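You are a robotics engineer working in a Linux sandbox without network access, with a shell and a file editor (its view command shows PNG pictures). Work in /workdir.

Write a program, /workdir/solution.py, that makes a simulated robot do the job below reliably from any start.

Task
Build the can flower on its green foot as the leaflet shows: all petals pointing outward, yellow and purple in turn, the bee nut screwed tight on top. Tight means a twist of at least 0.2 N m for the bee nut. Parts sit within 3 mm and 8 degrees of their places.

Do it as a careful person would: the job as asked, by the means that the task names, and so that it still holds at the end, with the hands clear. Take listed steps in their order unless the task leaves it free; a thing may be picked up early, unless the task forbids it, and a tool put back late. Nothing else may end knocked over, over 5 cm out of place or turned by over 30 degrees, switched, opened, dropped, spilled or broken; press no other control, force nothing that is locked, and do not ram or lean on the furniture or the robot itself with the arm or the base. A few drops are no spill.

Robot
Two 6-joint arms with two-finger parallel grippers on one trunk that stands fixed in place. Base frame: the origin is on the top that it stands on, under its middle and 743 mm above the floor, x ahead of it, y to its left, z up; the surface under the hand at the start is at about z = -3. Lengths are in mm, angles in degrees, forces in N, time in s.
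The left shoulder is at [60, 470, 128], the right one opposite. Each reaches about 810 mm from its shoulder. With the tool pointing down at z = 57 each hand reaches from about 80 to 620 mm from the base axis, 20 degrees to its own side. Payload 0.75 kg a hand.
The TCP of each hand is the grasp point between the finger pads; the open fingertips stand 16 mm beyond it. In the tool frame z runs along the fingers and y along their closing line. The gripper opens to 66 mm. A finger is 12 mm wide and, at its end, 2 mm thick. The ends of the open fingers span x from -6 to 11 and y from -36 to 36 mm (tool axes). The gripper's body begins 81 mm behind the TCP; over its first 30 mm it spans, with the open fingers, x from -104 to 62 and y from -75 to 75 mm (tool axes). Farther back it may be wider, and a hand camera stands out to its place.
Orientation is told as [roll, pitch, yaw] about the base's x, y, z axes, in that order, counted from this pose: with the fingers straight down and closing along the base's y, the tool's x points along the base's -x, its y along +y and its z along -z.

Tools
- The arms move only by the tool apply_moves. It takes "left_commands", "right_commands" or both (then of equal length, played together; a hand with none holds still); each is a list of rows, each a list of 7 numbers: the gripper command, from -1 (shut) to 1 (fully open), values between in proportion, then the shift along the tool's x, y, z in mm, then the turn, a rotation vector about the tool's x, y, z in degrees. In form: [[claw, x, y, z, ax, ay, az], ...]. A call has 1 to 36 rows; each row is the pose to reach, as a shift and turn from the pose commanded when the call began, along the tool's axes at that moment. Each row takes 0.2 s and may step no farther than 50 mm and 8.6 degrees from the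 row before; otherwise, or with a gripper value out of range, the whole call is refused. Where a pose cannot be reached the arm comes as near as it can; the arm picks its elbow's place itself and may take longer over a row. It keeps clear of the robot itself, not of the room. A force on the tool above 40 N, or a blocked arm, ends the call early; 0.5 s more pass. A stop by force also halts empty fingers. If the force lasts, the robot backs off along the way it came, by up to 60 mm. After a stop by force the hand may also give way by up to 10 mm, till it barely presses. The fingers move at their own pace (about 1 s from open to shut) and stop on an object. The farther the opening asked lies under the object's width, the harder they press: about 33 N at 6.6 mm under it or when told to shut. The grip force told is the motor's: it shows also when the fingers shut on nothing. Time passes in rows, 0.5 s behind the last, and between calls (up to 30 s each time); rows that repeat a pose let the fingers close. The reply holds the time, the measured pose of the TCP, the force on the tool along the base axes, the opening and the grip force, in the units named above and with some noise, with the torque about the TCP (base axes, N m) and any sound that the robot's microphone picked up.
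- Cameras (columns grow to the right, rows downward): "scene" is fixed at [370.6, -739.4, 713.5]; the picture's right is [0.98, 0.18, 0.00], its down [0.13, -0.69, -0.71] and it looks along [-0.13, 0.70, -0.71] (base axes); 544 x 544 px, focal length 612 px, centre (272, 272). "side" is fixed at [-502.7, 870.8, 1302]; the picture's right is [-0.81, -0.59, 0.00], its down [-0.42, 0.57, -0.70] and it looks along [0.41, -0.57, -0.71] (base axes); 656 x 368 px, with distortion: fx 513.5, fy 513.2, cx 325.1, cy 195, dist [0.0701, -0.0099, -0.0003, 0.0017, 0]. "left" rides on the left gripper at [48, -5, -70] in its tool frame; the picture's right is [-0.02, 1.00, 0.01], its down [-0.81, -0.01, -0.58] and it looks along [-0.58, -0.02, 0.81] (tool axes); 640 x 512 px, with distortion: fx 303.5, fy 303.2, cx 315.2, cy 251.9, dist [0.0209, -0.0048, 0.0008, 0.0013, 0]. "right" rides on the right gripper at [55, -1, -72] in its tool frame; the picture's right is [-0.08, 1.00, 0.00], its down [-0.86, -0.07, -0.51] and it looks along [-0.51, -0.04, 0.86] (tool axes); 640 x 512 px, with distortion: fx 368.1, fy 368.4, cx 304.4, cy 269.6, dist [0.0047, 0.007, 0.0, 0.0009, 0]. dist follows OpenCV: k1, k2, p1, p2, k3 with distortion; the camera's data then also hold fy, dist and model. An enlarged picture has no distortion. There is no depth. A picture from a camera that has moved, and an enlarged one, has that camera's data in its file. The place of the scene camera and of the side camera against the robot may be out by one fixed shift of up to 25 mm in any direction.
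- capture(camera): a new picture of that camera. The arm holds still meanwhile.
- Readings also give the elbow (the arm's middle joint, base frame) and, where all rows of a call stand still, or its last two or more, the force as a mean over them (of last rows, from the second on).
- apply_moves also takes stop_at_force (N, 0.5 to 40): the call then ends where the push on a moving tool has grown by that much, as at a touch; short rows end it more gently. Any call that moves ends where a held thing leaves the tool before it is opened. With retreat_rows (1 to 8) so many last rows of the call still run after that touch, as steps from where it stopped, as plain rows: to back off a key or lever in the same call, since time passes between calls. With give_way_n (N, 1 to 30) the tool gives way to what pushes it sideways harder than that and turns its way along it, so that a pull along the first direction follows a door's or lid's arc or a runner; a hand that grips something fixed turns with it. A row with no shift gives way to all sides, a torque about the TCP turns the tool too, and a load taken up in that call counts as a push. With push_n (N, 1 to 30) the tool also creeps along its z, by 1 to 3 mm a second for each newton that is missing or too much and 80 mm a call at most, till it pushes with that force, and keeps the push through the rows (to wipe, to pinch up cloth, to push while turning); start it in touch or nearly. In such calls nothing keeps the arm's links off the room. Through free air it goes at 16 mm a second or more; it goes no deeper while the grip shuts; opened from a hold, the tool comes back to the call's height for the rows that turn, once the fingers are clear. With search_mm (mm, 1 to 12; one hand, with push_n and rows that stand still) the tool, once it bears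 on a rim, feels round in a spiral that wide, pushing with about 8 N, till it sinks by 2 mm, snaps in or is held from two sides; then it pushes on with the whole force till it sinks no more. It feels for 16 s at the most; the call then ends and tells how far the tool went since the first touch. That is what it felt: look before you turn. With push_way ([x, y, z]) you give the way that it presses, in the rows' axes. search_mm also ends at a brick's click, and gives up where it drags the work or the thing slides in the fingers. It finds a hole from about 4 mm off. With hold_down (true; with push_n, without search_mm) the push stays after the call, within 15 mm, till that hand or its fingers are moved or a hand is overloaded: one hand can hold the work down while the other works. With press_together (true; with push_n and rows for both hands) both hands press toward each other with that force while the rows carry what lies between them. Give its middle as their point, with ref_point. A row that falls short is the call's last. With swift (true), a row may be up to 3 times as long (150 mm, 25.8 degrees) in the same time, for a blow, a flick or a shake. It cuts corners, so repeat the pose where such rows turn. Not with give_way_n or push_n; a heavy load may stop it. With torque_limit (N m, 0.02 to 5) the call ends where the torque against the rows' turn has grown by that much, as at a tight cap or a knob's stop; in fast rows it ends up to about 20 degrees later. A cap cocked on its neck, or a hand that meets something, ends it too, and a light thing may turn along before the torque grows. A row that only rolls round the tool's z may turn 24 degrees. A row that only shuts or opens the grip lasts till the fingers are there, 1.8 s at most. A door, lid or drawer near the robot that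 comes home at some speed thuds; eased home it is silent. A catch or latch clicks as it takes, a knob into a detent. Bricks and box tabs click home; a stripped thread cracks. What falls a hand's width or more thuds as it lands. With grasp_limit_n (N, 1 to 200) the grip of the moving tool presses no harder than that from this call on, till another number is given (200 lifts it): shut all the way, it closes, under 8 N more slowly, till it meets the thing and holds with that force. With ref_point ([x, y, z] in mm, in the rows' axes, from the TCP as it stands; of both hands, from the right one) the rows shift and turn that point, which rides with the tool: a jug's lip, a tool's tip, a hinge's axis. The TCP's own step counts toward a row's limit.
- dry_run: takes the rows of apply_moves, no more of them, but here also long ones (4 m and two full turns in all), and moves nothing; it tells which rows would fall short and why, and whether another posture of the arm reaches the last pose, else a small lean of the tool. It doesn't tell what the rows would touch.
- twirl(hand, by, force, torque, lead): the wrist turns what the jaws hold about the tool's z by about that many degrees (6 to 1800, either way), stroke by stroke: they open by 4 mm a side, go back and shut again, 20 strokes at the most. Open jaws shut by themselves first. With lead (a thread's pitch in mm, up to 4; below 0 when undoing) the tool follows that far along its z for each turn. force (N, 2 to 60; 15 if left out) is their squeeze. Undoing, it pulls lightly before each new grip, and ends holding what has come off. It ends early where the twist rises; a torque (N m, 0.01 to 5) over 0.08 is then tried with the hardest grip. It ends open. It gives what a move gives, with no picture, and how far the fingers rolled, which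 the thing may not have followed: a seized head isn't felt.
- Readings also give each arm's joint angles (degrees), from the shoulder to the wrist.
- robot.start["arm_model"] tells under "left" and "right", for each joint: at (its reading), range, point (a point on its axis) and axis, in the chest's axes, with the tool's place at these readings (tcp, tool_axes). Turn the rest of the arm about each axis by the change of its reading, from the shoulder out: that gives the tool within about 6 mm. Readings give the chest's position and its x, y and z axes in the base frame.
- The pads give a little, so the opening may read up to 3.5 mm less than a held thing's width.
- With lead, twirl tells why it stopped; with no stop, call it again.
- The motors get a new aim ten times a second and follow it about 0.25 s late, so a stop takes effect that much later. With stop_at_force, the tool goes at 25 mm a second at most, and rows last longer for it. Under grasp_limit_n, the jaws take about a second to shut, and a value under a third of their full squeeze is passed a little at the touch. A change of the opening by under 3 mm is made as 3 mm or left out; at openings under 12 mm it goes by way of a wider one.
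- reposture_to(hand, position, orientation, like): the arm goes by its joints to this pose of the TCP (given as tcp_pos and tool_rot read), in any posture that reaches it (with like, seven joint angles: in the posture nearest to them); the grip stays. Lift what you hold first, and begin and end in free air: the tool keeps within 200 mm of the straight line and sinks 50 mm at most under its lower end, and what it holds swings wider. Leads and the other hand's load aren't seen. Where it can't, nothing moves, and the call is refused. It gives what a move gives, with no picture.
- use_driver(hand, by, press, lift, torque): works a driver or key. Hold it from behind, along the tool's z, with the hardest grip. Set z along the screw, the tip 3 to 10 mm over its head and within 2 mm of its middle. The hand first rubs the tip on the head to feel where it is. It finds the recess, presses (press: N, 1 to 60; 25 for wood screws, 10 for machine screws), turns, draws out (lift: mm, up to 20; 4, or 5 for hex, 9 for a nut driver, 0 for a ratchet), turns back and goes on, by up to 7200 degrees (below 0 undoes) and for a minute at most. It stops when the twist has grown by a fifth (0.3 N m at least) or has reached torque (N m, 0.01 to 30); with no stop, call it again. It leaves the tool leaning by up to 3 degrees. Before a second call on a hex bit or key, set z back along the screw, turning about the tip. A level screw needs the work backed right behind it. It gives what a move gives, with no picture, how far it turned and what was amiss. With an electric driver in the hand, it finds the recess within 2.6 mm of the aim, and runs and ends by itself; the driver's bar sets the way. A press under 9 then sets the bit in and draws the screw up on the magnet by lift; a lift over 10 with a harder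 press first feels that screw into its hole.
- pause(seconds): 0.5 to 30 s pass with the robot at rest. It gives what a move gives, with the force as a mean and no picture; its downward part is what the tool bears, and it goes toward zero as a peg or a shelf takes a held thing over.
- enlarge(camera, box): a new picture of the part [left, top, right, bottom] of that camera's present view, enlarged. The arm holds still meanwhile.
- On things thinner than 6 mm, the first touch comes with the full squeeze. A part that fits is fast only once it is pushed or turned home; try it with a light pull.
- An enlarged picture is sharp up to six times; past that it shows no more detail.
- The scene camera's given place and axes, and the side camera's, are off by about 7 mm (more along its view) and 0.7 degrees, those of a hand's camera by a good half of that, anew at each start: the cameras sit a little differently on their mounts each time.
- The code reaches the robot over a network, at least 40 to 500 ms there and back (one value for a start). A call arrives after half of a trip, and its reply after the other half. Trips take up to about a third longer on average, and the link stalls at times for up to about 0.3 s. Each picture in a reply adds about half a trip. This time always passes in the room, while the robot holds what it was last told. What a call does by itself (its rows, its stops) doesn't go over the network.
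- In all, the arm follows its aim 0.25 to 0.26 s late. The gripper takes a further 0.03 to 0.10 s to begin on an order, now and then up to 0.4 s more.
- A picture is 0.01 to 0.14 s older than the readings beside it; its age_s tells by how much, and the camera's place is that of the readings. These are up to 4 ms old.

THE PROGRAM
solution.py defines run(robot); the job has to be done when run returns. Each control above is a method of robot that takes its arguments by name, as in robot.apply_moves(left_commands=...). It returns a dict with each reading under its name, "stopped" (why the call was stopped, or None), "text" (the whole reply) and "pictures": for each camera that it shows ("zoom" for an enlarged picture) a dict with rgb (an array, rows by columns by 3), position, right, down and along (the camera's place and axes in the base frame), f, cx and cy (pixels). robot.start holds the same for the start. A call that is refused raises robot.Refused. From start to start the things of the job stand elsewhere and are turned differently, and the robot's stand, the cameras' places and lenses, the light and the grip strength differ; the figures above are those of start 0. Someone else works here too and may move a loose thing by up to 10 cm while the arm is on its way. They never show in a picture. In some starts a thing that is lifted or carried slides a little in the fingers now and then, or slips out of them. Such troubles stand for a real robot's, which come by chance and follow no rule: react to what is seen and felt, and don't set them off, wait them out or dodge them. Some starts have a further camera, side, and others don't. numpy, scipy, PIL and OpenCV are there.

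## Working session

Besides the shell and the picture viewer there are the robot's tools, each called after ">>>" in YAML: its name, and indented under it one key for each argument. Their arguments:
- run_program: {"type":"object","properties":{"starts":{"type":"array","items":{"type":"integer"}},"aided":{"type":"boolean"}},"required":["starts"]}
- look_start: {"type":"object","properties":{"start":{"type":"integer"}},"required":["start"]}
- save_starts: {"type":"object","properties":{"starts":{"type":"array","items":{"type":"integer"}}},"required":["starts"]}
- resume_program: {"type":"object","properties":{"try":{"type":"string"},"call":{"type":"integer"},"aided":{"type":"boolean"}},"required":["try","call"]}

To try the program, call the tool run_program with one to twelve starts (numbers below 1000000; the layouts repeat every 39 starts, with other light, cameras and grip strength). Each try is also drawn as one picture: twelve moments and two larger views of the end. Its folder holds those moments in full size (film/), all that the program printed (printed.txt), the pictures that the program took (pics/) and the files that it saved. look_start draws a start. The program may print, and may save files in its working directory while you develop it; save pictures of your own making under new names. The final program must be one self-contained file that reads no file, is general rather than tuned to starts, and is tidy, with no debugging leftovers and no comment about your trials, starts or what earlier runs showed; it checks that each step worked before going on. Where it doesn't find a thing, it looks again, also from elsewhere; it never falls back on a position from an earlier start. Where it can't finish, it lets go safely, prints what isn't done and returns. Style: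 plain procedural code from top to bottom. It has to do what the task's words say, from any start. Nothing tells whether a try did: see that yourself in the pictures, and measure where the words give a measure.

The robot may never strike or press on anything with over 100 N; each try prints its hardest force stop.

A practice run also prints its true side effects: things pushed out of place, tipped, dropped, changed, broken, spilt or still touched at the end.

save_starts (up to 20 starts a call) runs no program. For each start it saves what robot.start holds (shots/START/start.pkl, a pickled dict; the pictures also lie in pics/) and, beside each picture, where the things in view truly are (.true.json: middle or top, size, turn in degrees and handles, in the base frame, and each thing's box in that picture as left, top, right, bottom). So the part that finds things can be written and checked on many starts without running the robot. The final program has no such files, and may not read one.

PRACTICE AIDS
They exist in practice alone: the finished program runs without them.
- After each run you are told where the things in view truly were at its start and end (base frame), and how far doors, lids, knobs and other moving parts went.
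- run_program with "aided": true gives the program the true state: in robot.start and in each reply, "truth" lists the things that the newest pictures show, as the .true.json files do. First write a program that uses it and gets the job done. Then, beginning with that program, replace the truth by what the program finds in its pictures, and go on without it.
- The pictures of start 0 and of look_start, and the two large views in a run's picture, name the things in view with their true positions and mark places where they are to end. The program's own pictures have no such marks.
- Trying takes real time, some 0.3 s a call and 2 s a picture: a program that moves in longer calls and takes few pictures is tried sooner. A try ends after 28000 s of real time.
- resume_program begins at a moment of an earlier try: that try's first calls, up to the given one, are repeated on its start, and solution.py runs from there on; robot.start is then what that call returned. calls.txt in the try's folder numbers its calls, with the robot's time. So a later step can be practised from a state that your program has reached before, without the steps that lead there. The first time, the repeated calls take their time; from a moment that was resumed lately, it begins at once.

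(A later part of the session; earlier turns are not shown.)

```bash
cd /workdir && cat src/90_job.py src/65_looking.py
```

```text
# ---------------------------------------------------------------- the job

ORDER = ["foot"] + STACK[:4] + 6 * ["large petal"] + STACK[4:6] + 6 * ["small petal"] + STACK[6:]
PATIENCE = 40  # steps in a row that bring the flower no further
VAIN_SEARCHES = 4


def kinds_due():
    """The kinds of the parts that the flower still lacks, in the leaflet's order."""
    due = list(ORDER)
    for part in parts_that_are("built"):
        if part["kind"] in due:
            due.remove(part["kind"])
    return due


def goals_for(part):
    return slot_goals(part) if "petal" in part["kind"] else rod_goals(len(stacked()))


def is_awkward(part):
    """Whether this is a petal that does not lie upright, or is not held by its knob."""
    if "petal" in part["kind"] and part["state"] == "held":
        return by_blade(part["grasp"]) or moved(part["grasp"], FINGERTIP)[2] < 0
    return "petal" in part["kind"] and part["pose"][2, 2] < 0.6


def in_the_way(part):
    """Whether the flower will spread over this part, or hem it in, before its turn comes."""
    kind, pose = part["kind"], part["pose"]
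    if kind == kinds_due()[0] or part["removals"] > 1 or norm((pose - foot()["pose"])[:2, 3]) > 220:
        return False
    level = max(level + ("petal" in kind) for level, ring in enumerate(STACK) if kind in (ring, PETAL_OF.get(ring)))
    flower = flower_to_come(level)
    if cKDTree(np.vstack(flower)[:, :2], balanced_tree=False).query(part_cloud(part)[::5, :2])[0].min() < 8:
        return True
    grasps, own = grasps_for(kind)
    return start_costs(part, grasps, own, flower).min() > start_costs(part, grasps, own).min() + 2.5


def free_of_flower(part):
    return obstacles(part, [circle(radius, 0, 90) + foot()["pose"][:3, 3] - 30 * UP for radius in (50, 80, 110)])


def next_move():
    """The part to deal with now, and its next move. Parts in the way go first, then those that lie awkwardly."""
    kind = kinds_due()[0]
    if not parts_that_are("held") and kind in ("leaves", "large disc"):
        for part in filter(in_the_way, parts_that_are("loose")):
            move = plan(part, table_places(part, free_of_flower(part)), regrasp=False)
            if move:
                return part, move
    if not parts_that_are("held") and len(stacked()) < 3 and not nut_can_be_turned(rod_top()):
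        move = foot_move()
        if move:
            return foot(), move
    if not parts_that_are("held") and "petal" in kind:
        share_out_slots(parts_that_are("loose", kind=kind))
    parts = parts_that_are("held") or sorted(parts_that_are("loose", kind=kind), key=lambda part: (
        len(part["failed"]) // 3, not is_awkward(part), norm((part["pose"] - foot()["pose"])[:2, 3]) / 200 - part["effort"]))
    for part in parts:
        move = plan(part, goals_for(part) + (meeting_places(part) if is_awkward(part) else []))
        if move:
            return part, move
        part["setbacks"] += 3
    for near in parts_that_are("loose") if not parts_that_are("held") else ():
        if near["kind"] != kind and near["removals"] < 2 and norm(middle_of(near) - middle_of(parts[0])) < 90:
            move = plan(near, table_places(near, free_of_flower(near)), regrasp=False)
            if move:
                return near, move
    if parts[0]["state"] == "loose" and parts[0]["setbacks"] > 8:
        move = rough_move(parts[0])
        if move:
            return parts[0], move
        if parts[0]["setbacks"] > 14:
            lose(parts[0])
    raise Setback(f"there is no way to get a {kind} to its place")


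def carry_out(part, move):
    """Makes one move with a part. If that fails, moves like it become dearer."""
    hand, place = move["hand"], move["place"]
    part["failed"].append((hand, (part if part["state"] == "loose" else place)["pose"] @ move["grasp"]))
    part["setbacks"] = part["setbacks"] + 1 if part["state"] == "held" else 0
    if part["state"] == "loose":
        pick(hand, part, move["grasp"])
    elif part["kind"] == "foot":
        slide_foot(hand, move["grasp"], place)
    elif "taker" in place:
        hand_over(hand, part, place)
    elif "slot" in place:
        plant(hand, part, place)
    elif "level" in place and part["kind"] == "bee":
        start_nut(hand, part)
    elif "level" in place:
        thread(hand, part, place)
    else:
        put_down(hand, part, place)
    part["failed"].pop()


def note_slip(hand):
    """Books that a part has left the fingers. Right over its place, it may have dropped into it."""
    part = ARMS[hand]["load"]
    tool, pose = let_go(hand, part, "lost"), part["pose"]
    for place in goals_for(part) if part["kind"] == kinds_due()[0] else ():
        if norm((place["pose"] - pose)[:2, 3]) < 6 and angle_between(place["pose"][:3, 0], pose[:3, 0]) < 7.5:
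            part.update(state="built", pose=place["pose"], slot=place.get("slot"), level=place.get("level"))
            return confirm(hand, part, tool)
    raise Setback(f"the {part['kind']} has slipped out of the fingers")


def unchecked_petals():
    """The petals of the highest disc that have not been seen in place since the last part was added."""
    count = len(parts_that_are("built"))
    return [petal for petal in parts_that_are("built", kind=PETAL_OF.get(anchor()["kind"], "none")) if petal["checked"] < count]


def take_step():
    """Does the next thing that is to be done."""
    kind = (kinds_due() + [None])[0]
    for hand in HANDS:
        part = ARMS[hand]["load"]
        if part and has_slipped(hand):
            return note_slip(hand)
        if part and (part["kind"] != kind or part["setbacks"] > 3):
            part["removals"] += 1
            return set_aside(hand, free_of_flower(part))
    if not kind and stacked()[-1]["twist"] < TIGHT:
        return screw_nut(stacked()[-1])
    if kind in ("spacer", "small disc", "dome", None) and unchecked_petals():
        return inspect(unchecked_petals())
    for sort in wanted() if not parts_that_are("held") else ():
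        if sort not in WORLD["sought"] or sort[0] == kind and not parts_that_are("loose", kind=kind):
            return search(sort)
    if kind == "foot":
        part = parts_that_are("loose", kind=kind)[0]
        return part.update(state="built", pose=levelled(kind, part["pose"]))
    return carry_out(*next_move())


def work_left():
    """What is still to be done, in words."""
    if kinds_due():
        return kinds_due() + ["tightening the nut"]
    return ["tightening the nut"] * (stacked()[-1]["twist"] < TIGHT) or ["the last check"] * bool(unchecked_petals())


def build_flower():
    least, idle = len(work_left()), 0
    while work_left() and idle < PATIENCE and len(WORLD["sought"]) < VAIN_SEARCHES:
        attempt(take_step)
        least, idle = min(least, len(work_left())), idle + 1 if len(work_left()) >= least else 0


def clear_hands():
    """Lays down what is still held, and parks the hands."""
    for hand in 3 * HANDS:
        if ARMS[hand]["load"]:
            attempt(set_aside, hand, free_of_flower(ARMS[hand]["load"]))
    for hand in HANDS:
        attempt(travel, hand, PARKED)


def run(robot):
    begin(robot)
    survey()
    build_flower()
    clear_hands()
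    if work_left():
        print(f"Not done: {', '.join(work_left())}.")
    else:
        print(f"The flower is built; the wrist read {stacked()[-1]['twist']} N m at the nut.")
# ---------------------------------------------------------------- looking at known parts, and for missing ones

LOOKING_GAP = 44.0


def best_views(hand, poses, costs, points, part=None):
    """Joint readings for up to three of the tool poses that are free, cheap and show the points well."""
    poses, mount, lens = np.array(poses), ARMS[hand]["mount"], ARMS[hand]["lens"]
    joints = joints_for(hand, poses)
    free = np.flatnonzero(joint_room(joints) > 2)
    if len(free):
        free = free[clearances(hand, poses[free], obstacles()) > 9]
    own, others = hand_screens(hand, np.eye(4), coming_gap(hand)), part_screens(points.mean(0), part)
    face = (part["pose"] @ BLADE_ROOT)[:3, 2] if part and "petal" in part["kind"] else UP
    ranked, views = [], []
    for i in sorted(free, key=lambda i: costs[i]):
        if len(ranked) > 24 and costs[i] > sorted(ranked)[8][0]:
            break
        camera = poses[i] @ mount
        shown = points[inside(lens, pixels(lens, moved(inv(camera), points)), 14)]
        shown = shown[unscreened(moved(inv(poses[i]), shown), mount[:3, 3], own, 2.0)]
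        share = unscreened(shown, camera[:3, 3], others).sum() / len(points)
        ray = unit(camera[:3, 3] - points.mean(0))
        grazing = np.clip(0.8 - 2 * min(ray[2], abs(ray @ face)), 0, 0.6)
        ranked.append((costs[i] + 1 - share + 2 * max(0.3 - share, 0) + grazing, i))
    for _, i in sorted(ranked):
        if all(norm(poses[i, :3, 3] - poses[taken, :3, 3]) > 45 for taken in views):
            views.append(i)
    return list(joints[views[:3]])


def close_views(hand, near, part, points=None):
    """Views of a part from close by, with the tool turned nearly as it is in a given pose."""
    if points is None:
        skin = SHAPES[part["kind"]]["skin"]
        points = moved(part["pose"], skin[::1 + len(skin) // 50, :3])
    steps = np.array(list(itertools.product(range(-75, 26, 25), range(-210, 211, 35), (25, 45, 75, 110), (0, 18, -30))))
    poses = [near @ turn("y", -tilt) @ shift(x, y, -back) for x, y, back, tilt in steps]
    views = best_views(hand, poses, norm(steps * [1.2, 1.2, 1, 3], axis=1) / 420, points, part)
    if not views:
        raise Setback(f"the {part['kind']} cannot be seen from there")
    return views


def overviews(hand, place, tilts=(12, 30, 48), sides=(-50, 50)):
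    """Views of the table round a place, from different sides."""
    place = np.r_[place[:2], WORLD["table"]]
    points = place + np.vstack([circle(radius, 0, 12) for radius in (25, 70, 115)])
    away = bearing(place - ARMS[hand]["shoulder"])
    steps = np.array(list(itertools.product(tilts, range(0, 360, 45), (240, 310), (0, -33, 33))))
    views = []
    for side in sides:
        poses = [shift(*place) @ turn("z", away + side) @ turn("y", 180 - tilt) @ turn("z", roll) @ shift(z=-distance)
                 @ turn("y", aside) @ turn("x", -10) @ inv(ARMS[hand]["mount"]) for tilt, roll, distance, aside in steps]
        views += best_views(hand, poses, (steps[:, 0] + np.abs(steps[:, 3])) / 150, points)[:1]
    return views


def take_in(sighting):
    """Books a sighting: of a known part, or of a missing one. That takes more evidence where it was missed before."""
    kind, colour = sighting["kind"], sighting["colour"]
    for part in parts_that_are("loose"):
        if same_part(part, sighting, 12):
            part["pose"] = levelled(kind, sighting["pose"])
            return
    misses = sum(same_part(missed, sighting, 12) for missed in WORLD["missed"])
    if (kind, colour) in wanted() and evidence([sighting]) > 1 + 0.7 * misses:
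        lost = [part for part in parts_that_are("lost", kind=kind) if part["colour"] == colour]
        if not lost:
            WORLD["parts"].append(new_part(sighting))
        (lost or WORLD["parts"])[-1].update(state="loose", pose=levelled(kind, sighting["pose"]), setbacks=0)


def levelled(kind, pose):
    """A round part that is seen nearly upright stands upright."""
    return aligned(pose, UP) if "petal" not in kind and pose[2, 2] > 0.995 else pose


def stray_outlines(wide, kind, colour):
    """The outlines of the likeliest patches of a colour that no known part accounts for, each cut to a part's size."""
    known = parts_mask(wide, [part for part in parts_that_are("loose", "built") if part["colour"] == colour])
    radius, ranked = SHAPES[kind]["radius"], []
    for patch in patches(~grown(~grown(colour_mask(wide, colour), 2), 2) & ~grown(known | finger_mask(wide), 4), 30):
        per_mm = wide["focal"] / moved(inv(camera_of(wide)), on_level(wide, outline_of(patch).mean(0), 10))[0, 2]
        middle = cv2.minMaxLoc(cv2.GaussianBlur(np.float32(patch), (0, 0), radius * per_mm / 2))[3]
        core = patch & (cv2.circle(np.zeros(patch.shape), middle, int(radius * per_mm), 1, -1) > 0)
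        ground = WORLD["heights"].flat[norm(GRID - on_level(wide, middle, 10)[0, :2], axis=2).argmin()]
        if core.any() and per_mm > 0.6 and (ground < 30 or norm((on_level(wide, middle, 100) - rod_top())[0, :2]) < 100):
            ranked.append((abs(np.log(patch.sum() / (1.5 * radius * per_mm) ** 2)), outline_of(core)))
    return [outline for _, outline in sorted(ranked, key=lambda pair: pair[0])[:4]]


def look_for(hand, wide, kind, colour):
    """The best sighting, if any, of a part that has fallen against something, onto the flower or under it."""
    ledges = [part["pose"][2, 3] - WORLD["table"] + 6 for part in parts_that_are("built")
              if part["kind"] in ("foot", "leaves", *PETAL_OF)]
    sightings = []
    for outline in stray_outlines(wide, kind, colour):
        levels = [level for level in ledges if norm((on_level(wide, outline, level).mean(0) - rod_top())[:2]) < 125]
        points = on_level(wide, outline, 10)
        close = zoom_on(hand, points, max(12, 2 * (SHAPES[kind]["radius"] - spread(points))))
        paint = colour_mask(close, colour) & covered(close, [points])
        for level, thorough in itertools.product([0.0] + levels, (False, True)) if paint.any() else ():
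            sightings.append(recognise(close, kind, colour, paint, thorough, level=level))
    return sorted(filter(None, sightings), key=lambda sighting: sighting["score"])[-1:]


def search_from(hand, joints, sort):
    if sort in wanted() and clearances(hand, [pose_at(hand, joints)], obstacles())[0] > 9:
        travel(hand, joints)
        if ARMS[hand]["gap"] < FULL_GAP:
            set_gap(hand, FULL_GAP)
        wide, sightings = look_round(hand, thorough=True)
        if not any((sighting["kind"], sighting["colour"]) == sort and sighting["score"] > 0.8 for sighting in sightings):
            sightings += look_for(hand, wide, *sort)
        for sighting in sorted(sightings, key=lambda sighting: -sighting["score"]):
            take_in(sighting)


def search(sort):
    """Looks for the missing parts of a kind and colour: where they were last seen, under the flower, then all over.

    A part that was let go in its place, and is found nowhere else, is taken to be hidden there.
    """
    kind, looks = sort[0], []
    lost = [part for part in parts_that_are("lost", kind=kind) if part["colour"] == sort[1]]
    WORLD["missed"][:0] = map(dict, lost)
    places = [middle_of(part) for part in WORLD["missed"] if (part["kind"], part["colour"]) == sort][:3]
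    for place in places:
        hands = sorted(HANDS, key=lambda hand: norm(tool_pose(hand)[:3, 3] - place))
        looks += [(hand, joints) for hand in hands for joints in overviews(hand, place)]
    if places and parts_that_are("built"):
        looks += [(hand, joints) for hand in HANDS for joints in overviews(hand, rod_top(), (52, 62), (-65, 0, 65))]
        if norm((places[0] - rod_top())[:2]) < 160:
            attempt(look_at_flower, nearer_hand(), over_flower(nearer_hand()), anchor())
    for hand, joints in itertools.chain(looks, *SURVEYS):
        attempt(search_from, hand, joints, sort)
    for part in lost:
        if part["state"] == "lost" and "seat" in part:
            print(f"A {kind} could not be checked.")
            part.update(state="built", pose=part.pop("seat"), checked=np.inf)
    if sort in wanted():
        WORLD["sought"].append(sort)
        raise Setback(f"a {kind} is not found")


def swing_of_petals(picture, disc):
    """By how much the petals of a disc have swung round the rod, as their colours tell it."""
    swings, load, back = np.arange(-60, 60), ARMS[picture["hand"]]["load"], inv(camera_of(picture))
    held = [dict(load, pose=pose_at(picture["hand"], picture["joints"]) @ inv(load["grasp"]))] if load else []
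    free, match = ~parts_mask(picture, held) & ~finger_mask(picture), -np.abs(swings) / 200
    for petal in parts_that_are("built", kind=PETAL_OF[disc["kind"]]):
        shape, paint = SHAPES[petal["kind"]], (colour_mask(picture, petal["colour"]) - 0.6) * free
        points = moved(inv(disc["pose"]) @ slot_pose(disc, petal["slot"]), shape["skin"][shape["painted"], :3])
        for i, swing in enumerate(swings):
            spots = pixels(picture, moved(back @ disc["pose"] @ turn("z", swing), points))
            match[i] += np.mean(values_at(paint, spots) * inside(picture, spots))
    return swings[match.argmax()]


def slot_match(picture, disc, twists):
    """For each twist of a disc, how clearly the picture shows the edges of its empty slots: from 0 to 1."""
    follow_anchor(disc)
    local = inv(camera_of(picture)) @ disc["pose"]
    edges = seen_edges(picture, disc["kind"], disc["pose"], screens_in(picture, middle_of(disc), disc))[0]
    slots = edges[edges[:, 8] + edges[:, 11] > 1.99]
    if len(slots) < 14:
        return np.zeros(len(twists))
    strengths = np.array([contrasts(picture, *drawn_edges(picture, local @ turn("z", twist), slots), 1.5)[1].max(1)
                          for twist in twists])
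    return (strengths / (strengths + 4)).mean(1)


def turn_to_slots(picture, disc):
    """Finds how a disc on the rod is turned: by its empty slots, if need be after a rough guess by its petals.

    Tells whether it is sure of that.
    """
    kind, seen = disc["kind"], disc["pose"]
    planted, swing = len(parts_that_are("built", kind=PETAL_OF[kind])), swing_of_petals(picture, disc)
    twists = np.linspace(-1, 1, 81) * (12 if planted else 30)
    for guess in (swing, 0):
        disc["pose"] = seen @ turn("z", guess)
        if planted == 6:
            return True
        pose = disc["pose"] @ turn("z", twists[slot_match(picture, disc, twists).argmax()])
        disc["pose"] = fit_pose(picture, kind, pose, screens_in(picture, middle_of(disc), disc), 0.5, (1.0, 2.0))["pose"]
        if slot_match(picture, disc, [0])[0] > 0.6:
            return True
    disc["pose"] = seen
    follow_anchor(disc)
    return False


def sightings_near(picture, part):
    """Tries for a known part that has shifted a little, fallen over, or slid in the hand that offers it."""
    kind, colour = part["kind"], part["colour"]
    if offering_hands():
        poses = slid_poses(kind, part["pose"], tool_pose(offering_hands()[0]))
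        return [best_fit(picture, kind, colour, poses, part, reach=5.0, slack=(4.0, 8.0))]
    sightings = [refind(picture, part)]
    if part["state"] == "loose":
        free = ~parts_mask(picture, [near for near in parts_that_are("loose", "built") if near is not part])
        paint = patches(colour_mask(picture, colour) & free & grown(parts_mask(picture, [part]), 90), 200)
        sightings += [recognise(picture, kind, colour, patch, rare, part) for patch in paint[:1] for rare in (False, True)]
    return sightings


def look_at(hand, part, margin=9.0):
    """Measures a part anew from where the hand is."""
    kind, colour = part["kind"], part["colour"]
    picture = zoom_on(hand, moved(part["pose"], SHAPES[kind]["hull"]), margin)
    sighting = best_fit(picture, kind, colour, [part["pose"]], part, reach=3.0, slack=(3.0, 3.0))
    if not sighting or sighting["score"] < 0.72:
        sighting = max(filter(None, [sighting, *sightings_near(picture, part)]), key=lambda rival: rival["score"], default=None)
    if not sighting or sighting["shown"] < (0.12 if kind in PETAL_OF else 0.2):
        return False
    part["pose"] = twisted_like(kind, sighting["pose"], part["pose"])
    if kind == "foot":
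        eye = camera_of(picture)[:3, 3]
        top = eye + (rod_top() - eye) * (WORLD["table"] - eye[2]) / (part["pose"][2, 3] - eye[2])
        part["pose"] = frame(aligned(part["pose"], UP)[:3, :3], top - UP * SHAPES["foot"]["height"])
    elif part["state"] == "built" and kind in PETAL_OF:
        return turn_to_slots(picture, part)
    else:
        part["pose"] = levelled(kind, part["pose"])
    return True


def look_past_fingers(hand, disc):
    """Corrects a disc's pose by as much of it as shows from right over it."""
    picture = zoom_on(hand, moved(disc["pose"], SHAPES[disc["kind"]]["hull"]), 4.0)
    sighting = fit_pose(picture, disc["kind"], disc["pose"], screens_in(picture, middle_of(disc), disc), 1.5, (0.8, 0.3))
    if sighting["score"] > 0.7 and norm((sighting["pose"] - disc["pose"])[:3, 3]) < 1.8:
        disc["pose"] = sighting["pose"]


def go_and_look(hand, near, part, points=None):
    for joints in close_views(hand, near, part, points):
        travel(hand, joints)
        if look_at(hand, part):
            return True
    return False


def slid_poses(kind, pose, tool):
    """Poses that a held part may have come to: swung or slid in the fingers, spun, or tipped before they shut."""
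    tip, base = tool @ shift(*FINGERTIP), pose @ shift(z=SHAPES[kind]["hull"][:, 2].min())
    changes = [turn("y", angle) for angle in (0, -7, 7, -14, 14, -22, 22, -32, 32, -44, 44)]
    for way in (-1, 1):
        changes += [turn("x", 8 * way), turn("z", 8 * way), shift(x=6 * way), shift(z=6 * way)]
    spun = [pose @ turn("z", angle) for angle in (-12, 12, -24, 24, -36, 36, -48, 48)[:SHAPES[kind]["period"] // 15]]
    tipped = [base @ turn("y", angle) @ inv(base) @ pose for angle in (13, 26, -13)]
    return [tip @ change @ inv(tip) @ pose for change in changes] + spun + tipped


def look_in_hand(hand):
    """Measures how the part lies between the fingers, unless other things hide it."""
    part, tool = ARMS[hand]["load"], tool_pose(hand)
    kind, pose = part["kind"], tool @ inv(part["grasp"])
    picture = zoom_on(hand, moved(pose, SHAPES[kind]["hull"]), 6.0)
    points = moved(pose, seen_edges(picture, kind, pose, hand_screens(hand, tool, picture["gap"], part))[0][:, :3])
    if unscreened(points, camera_of(picture)[:3, 3], part_screens(pose[:3, 3], part)).sum() < 0.5 * len(points):
        return False
    sighting = None
    for poses, reach, slack in (([pose], 0.5, 1.0), ([pose], 2.5, 2.0), (slid_poses(kind, pose, tool), 5.0, 4.0)):
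        if not sighting or sighting["score"] < (0.75 if reach > 3 else 0.85):
            rival = best_fit(picture, kind, None, poses, part, reach=reach, slack=(slack, 2 * slack))
            if rival and (not sighting or rival["score"] - sighting["score"] > 0.15 - 0.11 * same_part(rival, sighting, 12)):
                sighting = rival
    if sighting:
        part["grasp"] = inv(twisted_like(kind, sighting["pose"], pose)) @ pose_at(hand, picture["joints"])
    return bool(sighting)
```

```bash
cd /workdir && cat src/00_head.py src/10_arm.py src/30_space.py
```

```text
"""Builds the can flower with two arms and their hand cameras.

Lengths are in mm and angles in degrees. Poses are 4 x 4 matrices, in the base frame unless told otherwise.
"""
import itertools

import cv2
import numpy as np
from numpy.linalg import inv, norm
from scipy.optimize import linear_sum_assignment
from scipy.spatial import ConvexHull, cKDTree
from scipy.spatial.transform import Rotation

HANDS = ("left", "right")
UP = np.array([0.0, 0.0, 1.0])

LINK = {}    # the robot and its latest readings
ARMS = {}    # for each hand: its command, friction and calibration
WORLD = {}   # what has been seen on the table
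SHAPES = {}  # the models of the parts, at their present size


class Setback(Exception):
    """A step did not work; it may be tried again."""


def attempt(action, *arguments, **options):
    """Takes a step, and tells of a setback in it. Pictures that make no sense count as one."""
    try:
        action(*arguments, **options)
    except (Setback, ValueError, IndexError, cv2.error) as setback:
        print(f"Setback: {setback}.")


# ---------------------------------------------------------------- geometry

def rot(vector):
    return Rotation.from_rotvec(np.radians(vector)).as_matrix()


def rot_vector(matrix):
    return np.degrees(Rotation.from_matrix(matrix).as_rotvec())


def frame(matrix=None, place=(0, 0, 0)):
    pose = np.eye(4)
    if matrix is not None:
        pose[:3, :3] = matrix
    pose[:3, 3] = place
    return pose


def shift(x=0.0, y=0.0, z=0.0):
    return frame(None, (x, y, z))


def turn(axis, angle):
    """A turn about "x", "y" or "z"."""
    i, j = {"x": (1, 2), "y": (2, 0), "z": (0, 1)}[axis]
    pose = np.eye(4)
    pose[i, i] = pose[j, j] = np.cos(np.radians(angle))
    pose[j, i] = np.sin(np.radians(angle))
    pose[i, j] = -pose[j, i]
    return pose


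def nudge(six):
    return frame(rot(six[3:6]), six[:3])


def six_of(pose):
    return np.r_[pose[:3, 3], rot_vector(pose[:3, :3])]


def moved(pose, points):
    return np.asarray(points) @ pose[:3, :3].T + pose[:3, 3]


def unit(vector):
    return vector / (norm(vector, axis=-1, keepdims=True) + 1e-12)


def wrap(angle, period=360.0):
    return (angle + period / 2) % period - period / 2


def bearing(vector):
    return np.degrees(np.arctan2(vector[1], vector[0]))


def angle_between(a, b):
    return np.degrees(np.arctan2(norm(np.cross(a, b)), np.dot(a, b)))


def aligned(pose, axis):
    """The pose turned the shortest way about its origin till its z runs along the axis."""
    swing = unit(np.cross(pose[:3, 2], axis)) * angle_between(pose[:3, 2], axis)
    return frame(rot(swing) @ pose[:3, :3], pose[:3, 3])


def straight(start, end, step=12.0, swing=6.0):
    """Poses along the straight way from start (left out) to end."""
    way, twist = end[:3, 3] - start[:3, 3], rot_vector(start[:3, :3].T @ end[:3, :3])
    count = max(1, int(np.ceil(max(norm(way) / step, norm(twist) / swing))))
    return [frame(start[:3, :3] @ rot(twist * t), start[:3, 3] + way * t) for t in np.arange(1, count + 1) / count]


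# ---------------------------------------------------------------- the arms

JOINTS = [0, 1, 3, 4, 5, 6]
UPPER_ARM, FOREARM, HAND_LENGTH = np.array([59.55, 0.0, 300.0]), 300.0, 199.75
LOWEST = np.array([-165.0, -95.0, 26.0, -165.0, 14.0, -170.0])
HIGHEST = np.array([165.0, 66.0, 162.0, 165.0, 121.0, 170.0])
FULL_GAP = 66.0

# The joints stick and slip. For each: its shortest step, and the scatter of its stops.
LEAST_STEP = np.array([0.20, 0.25, 0.40, 0.30, 0.30, 0.30])
SCATTER = np.array([0.07, 0.10, 0.16, 0.11, 0.12, 0.13])
# By how much the joints' sag and friction differ from posture to posture.
WANDER = np.array([0.05, 0.15, 0.15, 0.10, 0.10, 0.10, 0.03, 0.10, 0.08, 0.05, 0.05, 0.05])
STIFFNESS = np.array([0.65, 3.9, 3.4, 1.15, 0.55, 0.15])  # N m for each degree
SHOULDER = np.eye(6)[1]


def set_up_arms(robot):
    LINK.update(robot=robot, last=robot.start)
    for hand in HANDS:
        model = robot.start["arm_model"][hand]
        side = np.sign(model["axis"][0][2])
        ARMS[hand] = dict(
            shoulder=np.add(model["point"][1], np.round(robot.start["chest position"])),
            signs=np.array([side, 1, 1, side, 1, side]), offsets=np.zeros(6), gap=FULL_GAP, load=None,
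            friction=np.zeros(12), shake=0.0, casts=[], finger_score=0.0)
        forget_command(hand)
        mount = inv(read_pose(hand)) @ camera_frame(robot.start["pictures"][hand])
        ARMS[hand].update(told_mount=mount, sighted_mount=mount, mount=mount, lens=lens_of(robot.start["pictures"][hand]))


def forget_command(hand):
    """Takes the commanded pose, which the robot does not tell, to lie somewhere near the one that is read."""
    ARMS[hand].update(command=read_pose(hand), doubt=np.diag(np.r_[5, 5, 7, 0.6, 0.6, 0.4, WANDER] ** 2))


def read_pose(hand):
    turned = Rotation.from_euler("xyz", LINK["last"][hand + "_tool_rot"], degrees=True).as_matrix()
    return frame(turned, LINK["last"][hand + "_tcp_pos"]) @ turn("y", 180)


def camera_frame(picture):
    axes = np.array([picture["right"], picture["down"], picture["along"]]).T
    return frame(Rotation.from_matrix(axes).as_matrix(), picture["position"])


def lens_of(picture):
    return dict(focal=picture["f"], centre=np.array([picture["cx"], picture["cy"]]) - 0.5,
                size=np.array(np.shape(picture["rgb"])[1::-1]))


def other(hand):
    return HANDS[1 - HANDS.index(hand)]


def forward(hand, joints):
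    q = joints * ARMS[hand]["signs"]
    elbow = shift(*ARMS[hand]["shoulder"]) @ turn("z", q[0]) @ turn("y", q[1]) @ shift(*UPPER_ARM)
    wrist = elbow @ turn("y", q[2]) @ shift(z=FOREARM) @ turn("z", q[3]) @ turn("y", q[4])
    return wrist @ turn("z", q[5]) @ shift(z=HAND_LENGTH)


def inverse(hand, poses):
    """The joint angles, elbow up, for one pose or for a stack of them."""
    poses = np.asarray(poses)
    x, y, z = np.moveaxis(poses[..., :3, 3] - HAND_LENGTH * poses[..., :3, 2] - ARMS[hand]["shoulder"], -1, 0)
    upper, crook = norm(UPPER_ARM), np.arctan2(UPPER_ARM[0], UPPER_ARM[2])
    bend = np.arccos(np.clip((x * x + y * y + z * z - upper ** 2 - FOREARM ** 2) / (2 * upper * FOREARM), -1, 1))
    waist = np.arctan2(y, x)
    lean = np.arctan2(np.hypot(x, y), z) - np.arctan2(FOREARM * np.sin(bend), upper + FOREARM * np.cos(bend))
    forearm = Rotation.from_euler("ZY", np.stack([waist, lean + bend], -1)).as_matrix()
    rest = np.swapaxes(forearm, -1, -2) @ poses[..., :3, :3]
    joints = [waist, lean - crook, bend + crook, np.arctan2(rest[..., 1, 2], rest[..., 0, 2]),
              np.arccos(np.clip(rest[..., 2, 2], -1, 1)), np.arctan2(rest[..., 2, 1], -rest[..., 2, 0])]
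    return np.degrees(np.stack(joints, -1)) * ARMS[hand]["signs"]


def joints_for(hand, poses):
    """The joint readings at which the tool truly has these poses."""
    return wrap(inverse(hand, poses) - ARMS[hand]["offsets"])


def pose_at(hand, joints):
    return forward(hand, joints + ARMS[hand]["offsets"])


def joint_room(joints):
    return np.minimum(joints - LOWEST, HIGHEST - joints).min(-1)


def jacobian(hand, joints):
    back = inv(forward(hand, joints))
    return np.stack([six_of(back @ forward(hand, joints + step)) * 100 for step in np.eye(6) / 100], 1)


def read_joints(hand):
    """The joint readings, made finer by the reading of the tool's pose."""
    joints = np.array(LINK["last"][hand + "_joint angles"])[JOINTS]
    slope = jacobian(hand, joints)
    rest = six_of(inv(forward(hand, joints)) @ read_pose(hand))
    return joints + np.linalg.solve(slope.T @ slope + np.eye(6), slope.T @ rest)


def tool_pose(hand):
    return pose_at(hand, read_joints(hand))


def finger_gap(hand):
    return LINK["last"][hand + "_finger_gap"]


def coming_gap(hand):
    """The opening that the fingers have, or take with the next move."""
    return finger_gap(hand) if ARMS[hand]["load"] else ARMS[hand]["gap"]


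def call(name, **arguments):
    try:
        reply = getattr(LINK["robot"], name)(**arguments)
    except LINK["robot"].Refused as refusal:
        raise Setback(f"{name} was refused: {refusal}") from None
    if "left_tcp_pos" in reply:
        LINK["last"] = reply
    return reply


def send(hand, poses, last_gap=None, **options):
    """Plays commanded poses as rows, and keeps track of where the command stands."""
    arm = ARMS[hand]
    gaps = [arm["gap"]] * (len(poses) - 1) + [arm["gap"] if last_gap is None else last_gap]
    for first in range(0, len(poses), 36):
        batch, back = list(zip(poses, gaps))[first:first + 36], inv(arm["command"])
        rows = [np.r_[2 * gap / FULL_GAP - 1, six_of(back @ pose)].tolist() for pose, gap in batch]
        reply = call("apply_moves", **{hand + "_commands": rows}, **options)
        arm["command"], arm["gap"] = batch[-1]
        if reply["stopped"] or "out of reach" in reply["text"]:
            for side in HANDS:
                forget_command(side)
            raise Setback(reply["stopped"] or "the arm fell short")


def order_for(hand, joints, way):
    """What to command for the joints to stop at these readings, each sliding the given way or left slack."""
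    lean, crook, twist, bend = np.radians(joints[1:5])
    load = 0.15 * np.cos(lean) + 0.75 * np.sin(lean) + np.sin(lean + crook) * (0.45 + 0.15 * np.cos(bend)) \
        + 0.15 * np.cos(lean + crook) * np.sin(bend) * np.cos(twist)
    sag, drag = ARMS[hand]["friction"].reshape(2, 6) + [[0, 1.17 * load, 0.45, 0, 0, 0],
                                                        [0.1, 0.2 + 0.67 * abs(load), 0.4, 0.18, 0.2, 0.16]]
    return joints - sag + drag * way


def follow(hand, path, rest=1, free=True, **options):
    """Leads the joints along a path. The move is free if it is to touch nothing at its end."""
    arm, start = ARMS[hand], read_joints(hand)
    kept = np.r_[np.ones(6), np.full(12, np.exp(-norm(path[-1] - start) / 150 - 0.01))]
    arm["friction"] = arm["friction"] * kept[6:]
    arm["doubt"] = arm["doubt"] * np.outer(kept, kept) + np.diag(np.r_[np.zeros(6), WANDER] ** 2 * (1 - kept ** 2))
    reach, swing = (140.0, 24.0) if options.get("swift") else (48.0, 8.3)
    stretch, poses, shake = np.zeros(6), [arm["command"]], arm["shake"]
    for joints, step in zip(path, np.diff([start, *path], axis=0)):
        stretch = np.where(step * stretch < 0, 0, stretch) + step
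        pose = forward(hand, order_for(hand, joints, np.clip(stretch / 0.1, -1, 1)))
        shake = 0.6 * shake + 0.025 * norm((pose - poses[-1])[:3, 3])
        poses += straight(poses[-1], pose, reach, swing)
    arm["shake"] = shake
    send(hand, poses[1:] + poses[-1:] * rest, **options)
    if free and rest:
        slide = read_joints(hand) - path[-1] + stretch
        learn_friction(hand, np.where(np.abs(stretch) >= LEAST_STEP, np.sign(stretch), np.sign(slide) * (np.abs(slide) > 0.2)))


def learn_friction(hand, way):
    """Learns from where the sliding joints stopped how the command truly stands, and how they sag and drag."""
    arm, joints = ARMS[hand], read_joints(hand)
    orders = inverse(hand, [nudge(step) @ arm["command"] for step in np.eye(7, 6) / 100])
    slopes = np.c_[100 * wrap(orders[:6] - orders[6]).T, np.eye(6), -np.diag(way)] * np.abs(way)[:, None]
    miss = wrap(order_for(hand, joints, way) - orders[6]) * np.abs(way)
    shaking = np.diag(np.r_[np.full(3, 0.7 + arm["shake"]), np.zeros(15)] ** 2)
    expected = slopes @ (arm["doubt"] + shaking) @ slopes.T + np.diag(SCATTER ** 2)
    gain = arm["doubt"] @ slopes.T @ inv(expected)
    surprise = max(1.0, np.sqrt(miss @ inv(expected) @ miss) / 6)
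    change = gain @ miss / surprise
    arm.update(command=nudge(change[:6]) @ arm["command"], friction=arm["friction"] + change[6:],
               doubt=(arm["doubt"] - gain @ expected @ gain.T) * min(surprise, 2) ** 2)


def glide(hand, goal, step=12.0, rest=1, free=True):
    """Moves the tool in a straight line."""
    path = joints_for(hand, straight(tool_pose(hand), goal, step))
    if joint_room(path).min() < -3 or np.abs(np.diff([read_joints(hand), *path], axis=0)).max() > 45:
        raise Setback("the way is out of reach")
    follow(hand, path, rest, free)


def step_joints(hand, change, free=True):
    """Moves some joints and leaves the others stuck. Too short a step takes a run-up."""
    start = read_joints(hand)
    run_up = start - 1.3 * LEAST_STEP * np.sign(change) * (np.abs(change) < LEAST_STEP)
    count = int(np.clip(np.abs(start + change - run_up).max() / 0.45, 1, 5))
    path = [run_up] * (2 if np.any(run_up != start) else 0)
    follow(hand, path + list(np.linspace(run_up, start + change, count + 1)[1:]), free=free)


def sinking_way(hand, joints, point):
    """How a point that rides with the tool moves for one degree of the shoulder."""
    return moved(pose_at(hand, joints + SHOULDER / 2), point) - moved(pose_at(hand, joints - SHOULDER / 2), point)


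def poised(hand, goal, point, rise):
    """The tool pose from which the shoulder alone lowers a point by so much to where the goal puts it."""
    joints = joints_for(hand, goal)
    return pose_at(hand, joints + SHOULDER * rise / sinking_way(hand, joints, point)[2])


def miss_of(hand, goal, point):
    """How far a point that rides with the tool lies from where the goal puts it."""
    return moved(tool_pose(hand), point) - moved(goal, point)


def aiming_errors(hand, joints, goal, point, across):
    """The errors across the shoulder's way, in height and in turn, as shares of what will do."""
    pose, way = pose_at(hand, joints), sinking_way(hand, joints, point)
    miss = moved(pose, point) - moved(goal, point)
    return np.r_[(miss - way * miss[2] / way[2])[:2] / across, miss[2] / 2.2, six_of(inv(goal) @ pose)[3:] / 2.0]


def settle(hand, goal, point, across):
    """Brings a point that rides with the tool to where the goal puts it, by as few joints as will do."""
    subsets = [np.array(subset) for subset in itertools.product((0, 1), repeat=6) if any(subset)]
    for number in itertools.count():
        joints = read_joints(hand)
        errors = aiming_errors(hand, joints, goal, point, across)
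        if max(norm(errors[:2]), abs(errors[2]), norm(errors[3:])) < 1 + 0.2 * max(number - 4, 0):
            return
        if number > 10:
            forget_command(hand)
            raise Setback("the arm does not settle")
        slopes = np.stack([aiming_errors(hand, joints + step, goal, point, across) - errors for step in np.eye(6) / 10], 1) * 10
        changes = [-np.linalg.solve(slopes.T @ slopes * np.outer(subset, subset) + 0.01 * np.eye(6), errors @ slopes * subset)
                   for subset in subsets]
        costs = [norm(errors + slopes @ change) ** 2 + norm(slopes * SCATTER * subset) ** 2
                 + 0.25 * np.sum(subset * (np.abs(change) < LEAST_STEP)) for subset, change in zip(subsets, changes)]
        step_joints(hand, changes[np.argmin(costs)] * subsets[np.argmin(costs)])


def dip(hand, goal, point, free=True):
    """Lowers a point that rides with the tool to the goal's height by the shoulder. Tells how far it stays short."""
    rate = sinking_way(hand, read_joints(hand), point)[2]
    step_joints(hand, SHOULDER * -miss_of(hand, goal, point)[2] / rate, free)
    return miss_of(hand, goal, point)[2]


def set_gap(hand, gap):
    """Moves the fingers, with all joints left slack in the middles of their dead bands."""
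    arm = ARMS[hand]
    slack = straight(arm["command"], forward(hand, order_for(hand, read_joints(hand), 0)), 48.0, 8.3)
    send(hand, slack + slack[-1:], last_gap=gap)


def swing_path(hand, start, end):
    """A straight way in joint space, in steps of one row."""
    poses = [forward(hand, start + (end - start) * t) for t in np.linspace(0, 1, 7)]
    steps = np.array([six_of(inv(a) @ b) for a, b in zip(poses, poses[1:])])
    count = int(6 * max(norm(steps[:, :3], axis=1).max() / 45, norm(steps[:, 3:], axis=1).max() / 16)) + 1
    return [start + (end - start) * t for t in np.arange(1, count + 1) / count]


# ---------------------------------------------------------------- free space

FINGERTIP = np.array([3.6, 0.0, 16.5])
PARKED = np.array([-8.0, -28.0, 104.0, 0.0, 95.0, 0.0])


def finger_section(back):
    """Half the width, the inner face's setback and the thickness of a finger, this far behind its tip."""
    return min(5.1 + 0.35 * back, 29), 0.07 * back, min(2 + 0.42 * back, 24)


def hand_balls(hand, gap):
    """Balls (x, y, z, radius) that fill the hand, in its tool frame."""
    balls = []
    for back, side in itertools.product((1.2, 4, 7.5, 12.5, 19.5, 28.5, 40, 56, 76), (-1, 1)):
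        half, setback, thickness = finger_section(back)
        for x in np.linspace(-1, 1, 3) * (half - thickness / 2):
            balls.append([FINGERTIP[0] + x, side * (gap / 2 + setback + thickness / 2), FINGERTIP[2] - back,
                          thickness / 2 + 0.03 * back])
    balls += [[x, y, -93, 21] for x in (-16, 12) for y in np.linspace(-62, 62, 6)]
    balls += [[*ARMS[hand]["mount"][:3, 3] - [0, 0, 9], 19], [35, 0, -102, 22], [-90, 0, -117, 44], [-52, 0, -120, 30]]
    return np.array(balls + [[-8, 0, z, 42] for z in (-128, -165, -200)])


def load_balls(kind, grasp):
    """Balls on a part that is held with this grasp, in the tool frame."""
    skin = SHAPES[kind]["skin"][:, :3]
    _, sparse = np.unique(np.round(skin / 9), axis=0, return_index=True)
    return np.c_[moved(inv(grasp), skin[sparse]), np.full(len(sparse), 5.0)]


def arm_balls(hand, poses, gap, extra=None):
    """The middles (pose, ball, 3) and the radii of the balls that fill the hand and the forearm."""
    balls = hand_balls(hand, gap) if extra is None else np.vstack([hand_balls(hand, gap), extra])
    middles = np.einsum("kij,nj->kni", poses[:, :3, :3], balls[:, :3]) + poses[:, None, :3, 3]
    joints = inverse(hand, poses) * ARMS[hand]["signs"]
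    elbow = Rotation.from_euler("ZY", joints[:, :2], degrees=True).apply(UPPER_ARM) + ARMS[hand]["shoulder"]
    wrist = poses[:, :3, 3] - HAND_LENGTH * poses[:, :3, 2]
    forearm = wrist[:, None] + np.linspace(0.2, 1, 5)[:, None] * (elbow - wrist)[:, None]
    return np.hstack([middles, forearm]), np.r_[balls[:, 3], np.full(5, 42.0)]


def robot_cloud():
    """Points on the robot's post, and as near to the bases of its arms as it lets a hand come."""
    rings = [circle(55 if z < 95 else 28, z, 32) for z in range(5, 600, 12)]
    for hand in HANDS:
        under = ARMS[hand]["shoulder"] * [1, 1, 0]
        rings += [circle(80 if z < 60 else 100 if z < 130 else 62, z, 44) + under for z in range(5, 175, 12)]
    return np.vstack(rings)


def arm_cloud(hand):
    """Points on a hand and its forearm, as they stand."""
    middles, radii = arm_balls(hand, tool_pose(hand)[None], finger_gap(hand))
    globe = np.vstack([circle(np.sqrt(1 - z * z), z, 10) for z in np.linspace(-0.9, 0.9, 6)])
    return (middles[0, :, None] + radii[:, None, None] * globe).reshape(-1, 3)


def offering_hands():
    """The hand, if any, that holds a part up for the other one to take."""
    return [hand for hand in HANDS if ARMS[hand]["load"] and ARMS[hand]["load"]["state"] == "loose"]


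def part_cloud(part):
    return moved(part["pose"], SHAPES[part["kind"]]["skin"][:, :3])


def parts_that_are(*states, kind=None):
    return [part for part in WORLD["parts"] if part["state"] in states and kind in (None, part["kind"])]


def obstacles(left_out=None, added=()):
    """A search tree of points on all that stands on the table, with a part left out or more points added."""
    clouds = [part_cloud(part) for part in parts_that_are("loose", "built") if part is not left_out]
    return cKDTree(np.vstack([WORLD["fixed"], *clouds, *map(arm_cloud, offering_hands()), *added]), balanced_tree=False)


def ball_room(middles, radii, tree, far):
    """How far each ball is from the table and the obstacles, counted no farther than far."""
    room = np.minimum(middles[..., 2] - WORLD["table"] - radii, far)
    for group in (radii < 8, (radii >= 8) & (radii < 25), radii >= 25):
        distances = tree.query(middles[:, group], distance_upper_bound=radii[group].max() + far)[0]
        room[:, group] = np.minimum(room[:, group], distances - radii[group])
    return room


def clearances(hand, poses, tree):
    """For each tool pose, the least distance from the arm and its load to the table and the obstacles."""
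    load = ARMS[hand]["load"]
    extra = load_balls(load["kind"], load["grasp"]) if load else None
    return ball_room(*arm_balls(hand, np.asarray(poses), coming_gap(hand), extra), tree, 24.0).min(1)


def ease(hand, poses, gap, tree):
    """For each tool pose, the room that the arm has, as a share of what it needs for close work."""
    middles, radii = arm_balls(hand, np.asarray(poses), gap)
    return (ball_room(middles, radii, tree, 12.0) / np.minimum(1.2 + 0.35 * radii, 6)).min(1)


def roomy(hand, poses, gap, tree):
    """Which tool poses are in reach and leave room for all of the arm but its fingers."""
    middles, radii = arm_balls(hand, np.asarray(poses), gap)
    return (joint_room(joints_for(hand, poses)) > 3) & (ball_room(middles, radii, tree, 12.0)[:, radii > 15].min(1) > 4)


def route_room(hand, stops, tree):
    """How much more room a route has than it needs; it needs less near its ends."""
    path = [stops[0]]
    for a, b in zip(stops, stops[1:]):
        path += list(np.linspace(a, b, 2 + int(np.abs((b - a) * [1, 1, 1, 0.5, 0.5, 0.3]).max() / 1.8))[1:])
    poses = np.array([pose_at(hand, joints) for joints in path])
    room = clearances(hand, poses, tree)
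    needs = [min(room[end], 8) - 3 + 0.15 * norm(poses[:, :3, 3] - poses[end, :3, 3], axis=1) for end in (0, -1)]
    return (room - np.minimum(np.minimum(*needs), 18)).min()


def raised(joints, rise, fold=0):
    return np.clip(joints + [0, -rise - fold, fold, 0, 0, 0], LOWEST, HIGHEST) if rise or fold else joints


def bent_route(hand, route, tree):
    """Shifts the stops of a route by trial till it has room."""
    dice, route, room = np.random.default_rng(0), np.array(route), route_room(hand, route, tree)
    for _ in range(300):
        shifts = dice.normal(size=route.shape) * [1, 0.7, 1, 2, 2, 4] * dice.choice([0, 3, 12], (len(route), 1))
        trial = np.vstack([route[0], np.clip(route + shifts, LOWEST, HIGHEST)[1:-1], route[-1]])
        room, route = max((room, route), (route_room(hand, trial, tree), trial), key=lambda pair: pair[0])
        if room >= -1:
            break
    if room < -8:
        raise Setback("there is no free way")
    return route


def travel(hand, goal, rest=2):
    """Swings the arm to these joint readings, over or round what is in the way."""
    if goal is not PARKED and not offering_hands() and np.abs(read_joints(other(hand)) - PARKED)[:3].max() > 8:
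        travel(other(hand), PARKED, rest=0)
    start, tree = read_joints(hand), obstacles(added=[arm_cloud(other(hand))])
    if goal is not PARKED and (joint_room(goal) < -3 or clearances(hand, [pose_at(hand, goal)], tree)[0] < -5):
        raise Setback("the arm has no room there")
    routes = [[start, goal]] + [[start, raised((start + goal) / 2, rise), goal] for rise in (4, 9, 15)]
    backed = [[joints_for(hand, pose_at(hand, end) @ shift(z=-back)) for end in (start, goal)] for back in (35, 80)]
    routes += [[start, first, raised((first + last) / 2, rise), last, goal] for first, last in backed for rise in (0, 9)
               if joint_room(np.array([first, last])).min() > 0 and np.abs([first - start, last - goal]).max() < 40]
    rises = sorted(itertools.product((0, 6, 13, 22), (0, 6, 13, 22), (0, 25)), key=sum)[1:]
    routes += [[start, raised(start, up, fold), raised(goal, down, fold), goal] for up, down, fold in rises]
    routes += [[start, raised(start, up), raised(start, 24, 25), raised(goal, 24, 25), raised(goal, down), goal]
               for up, down in itertools.product((8, 20), repeat=2)]
    route = next((route for route in routes if route_room(hand, route, tree) >= 0), None)
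    if route is None:
        route = bent_route(hand, max(routes[4:], key=lambda route: route_room(hand, route, tree)), tree)
    path = [joints for a, b in zip(route, route[1:]) if a is not b for joints in swing_path(hand, a, b)]
    follow(hand, path, rest, swift=True)
```

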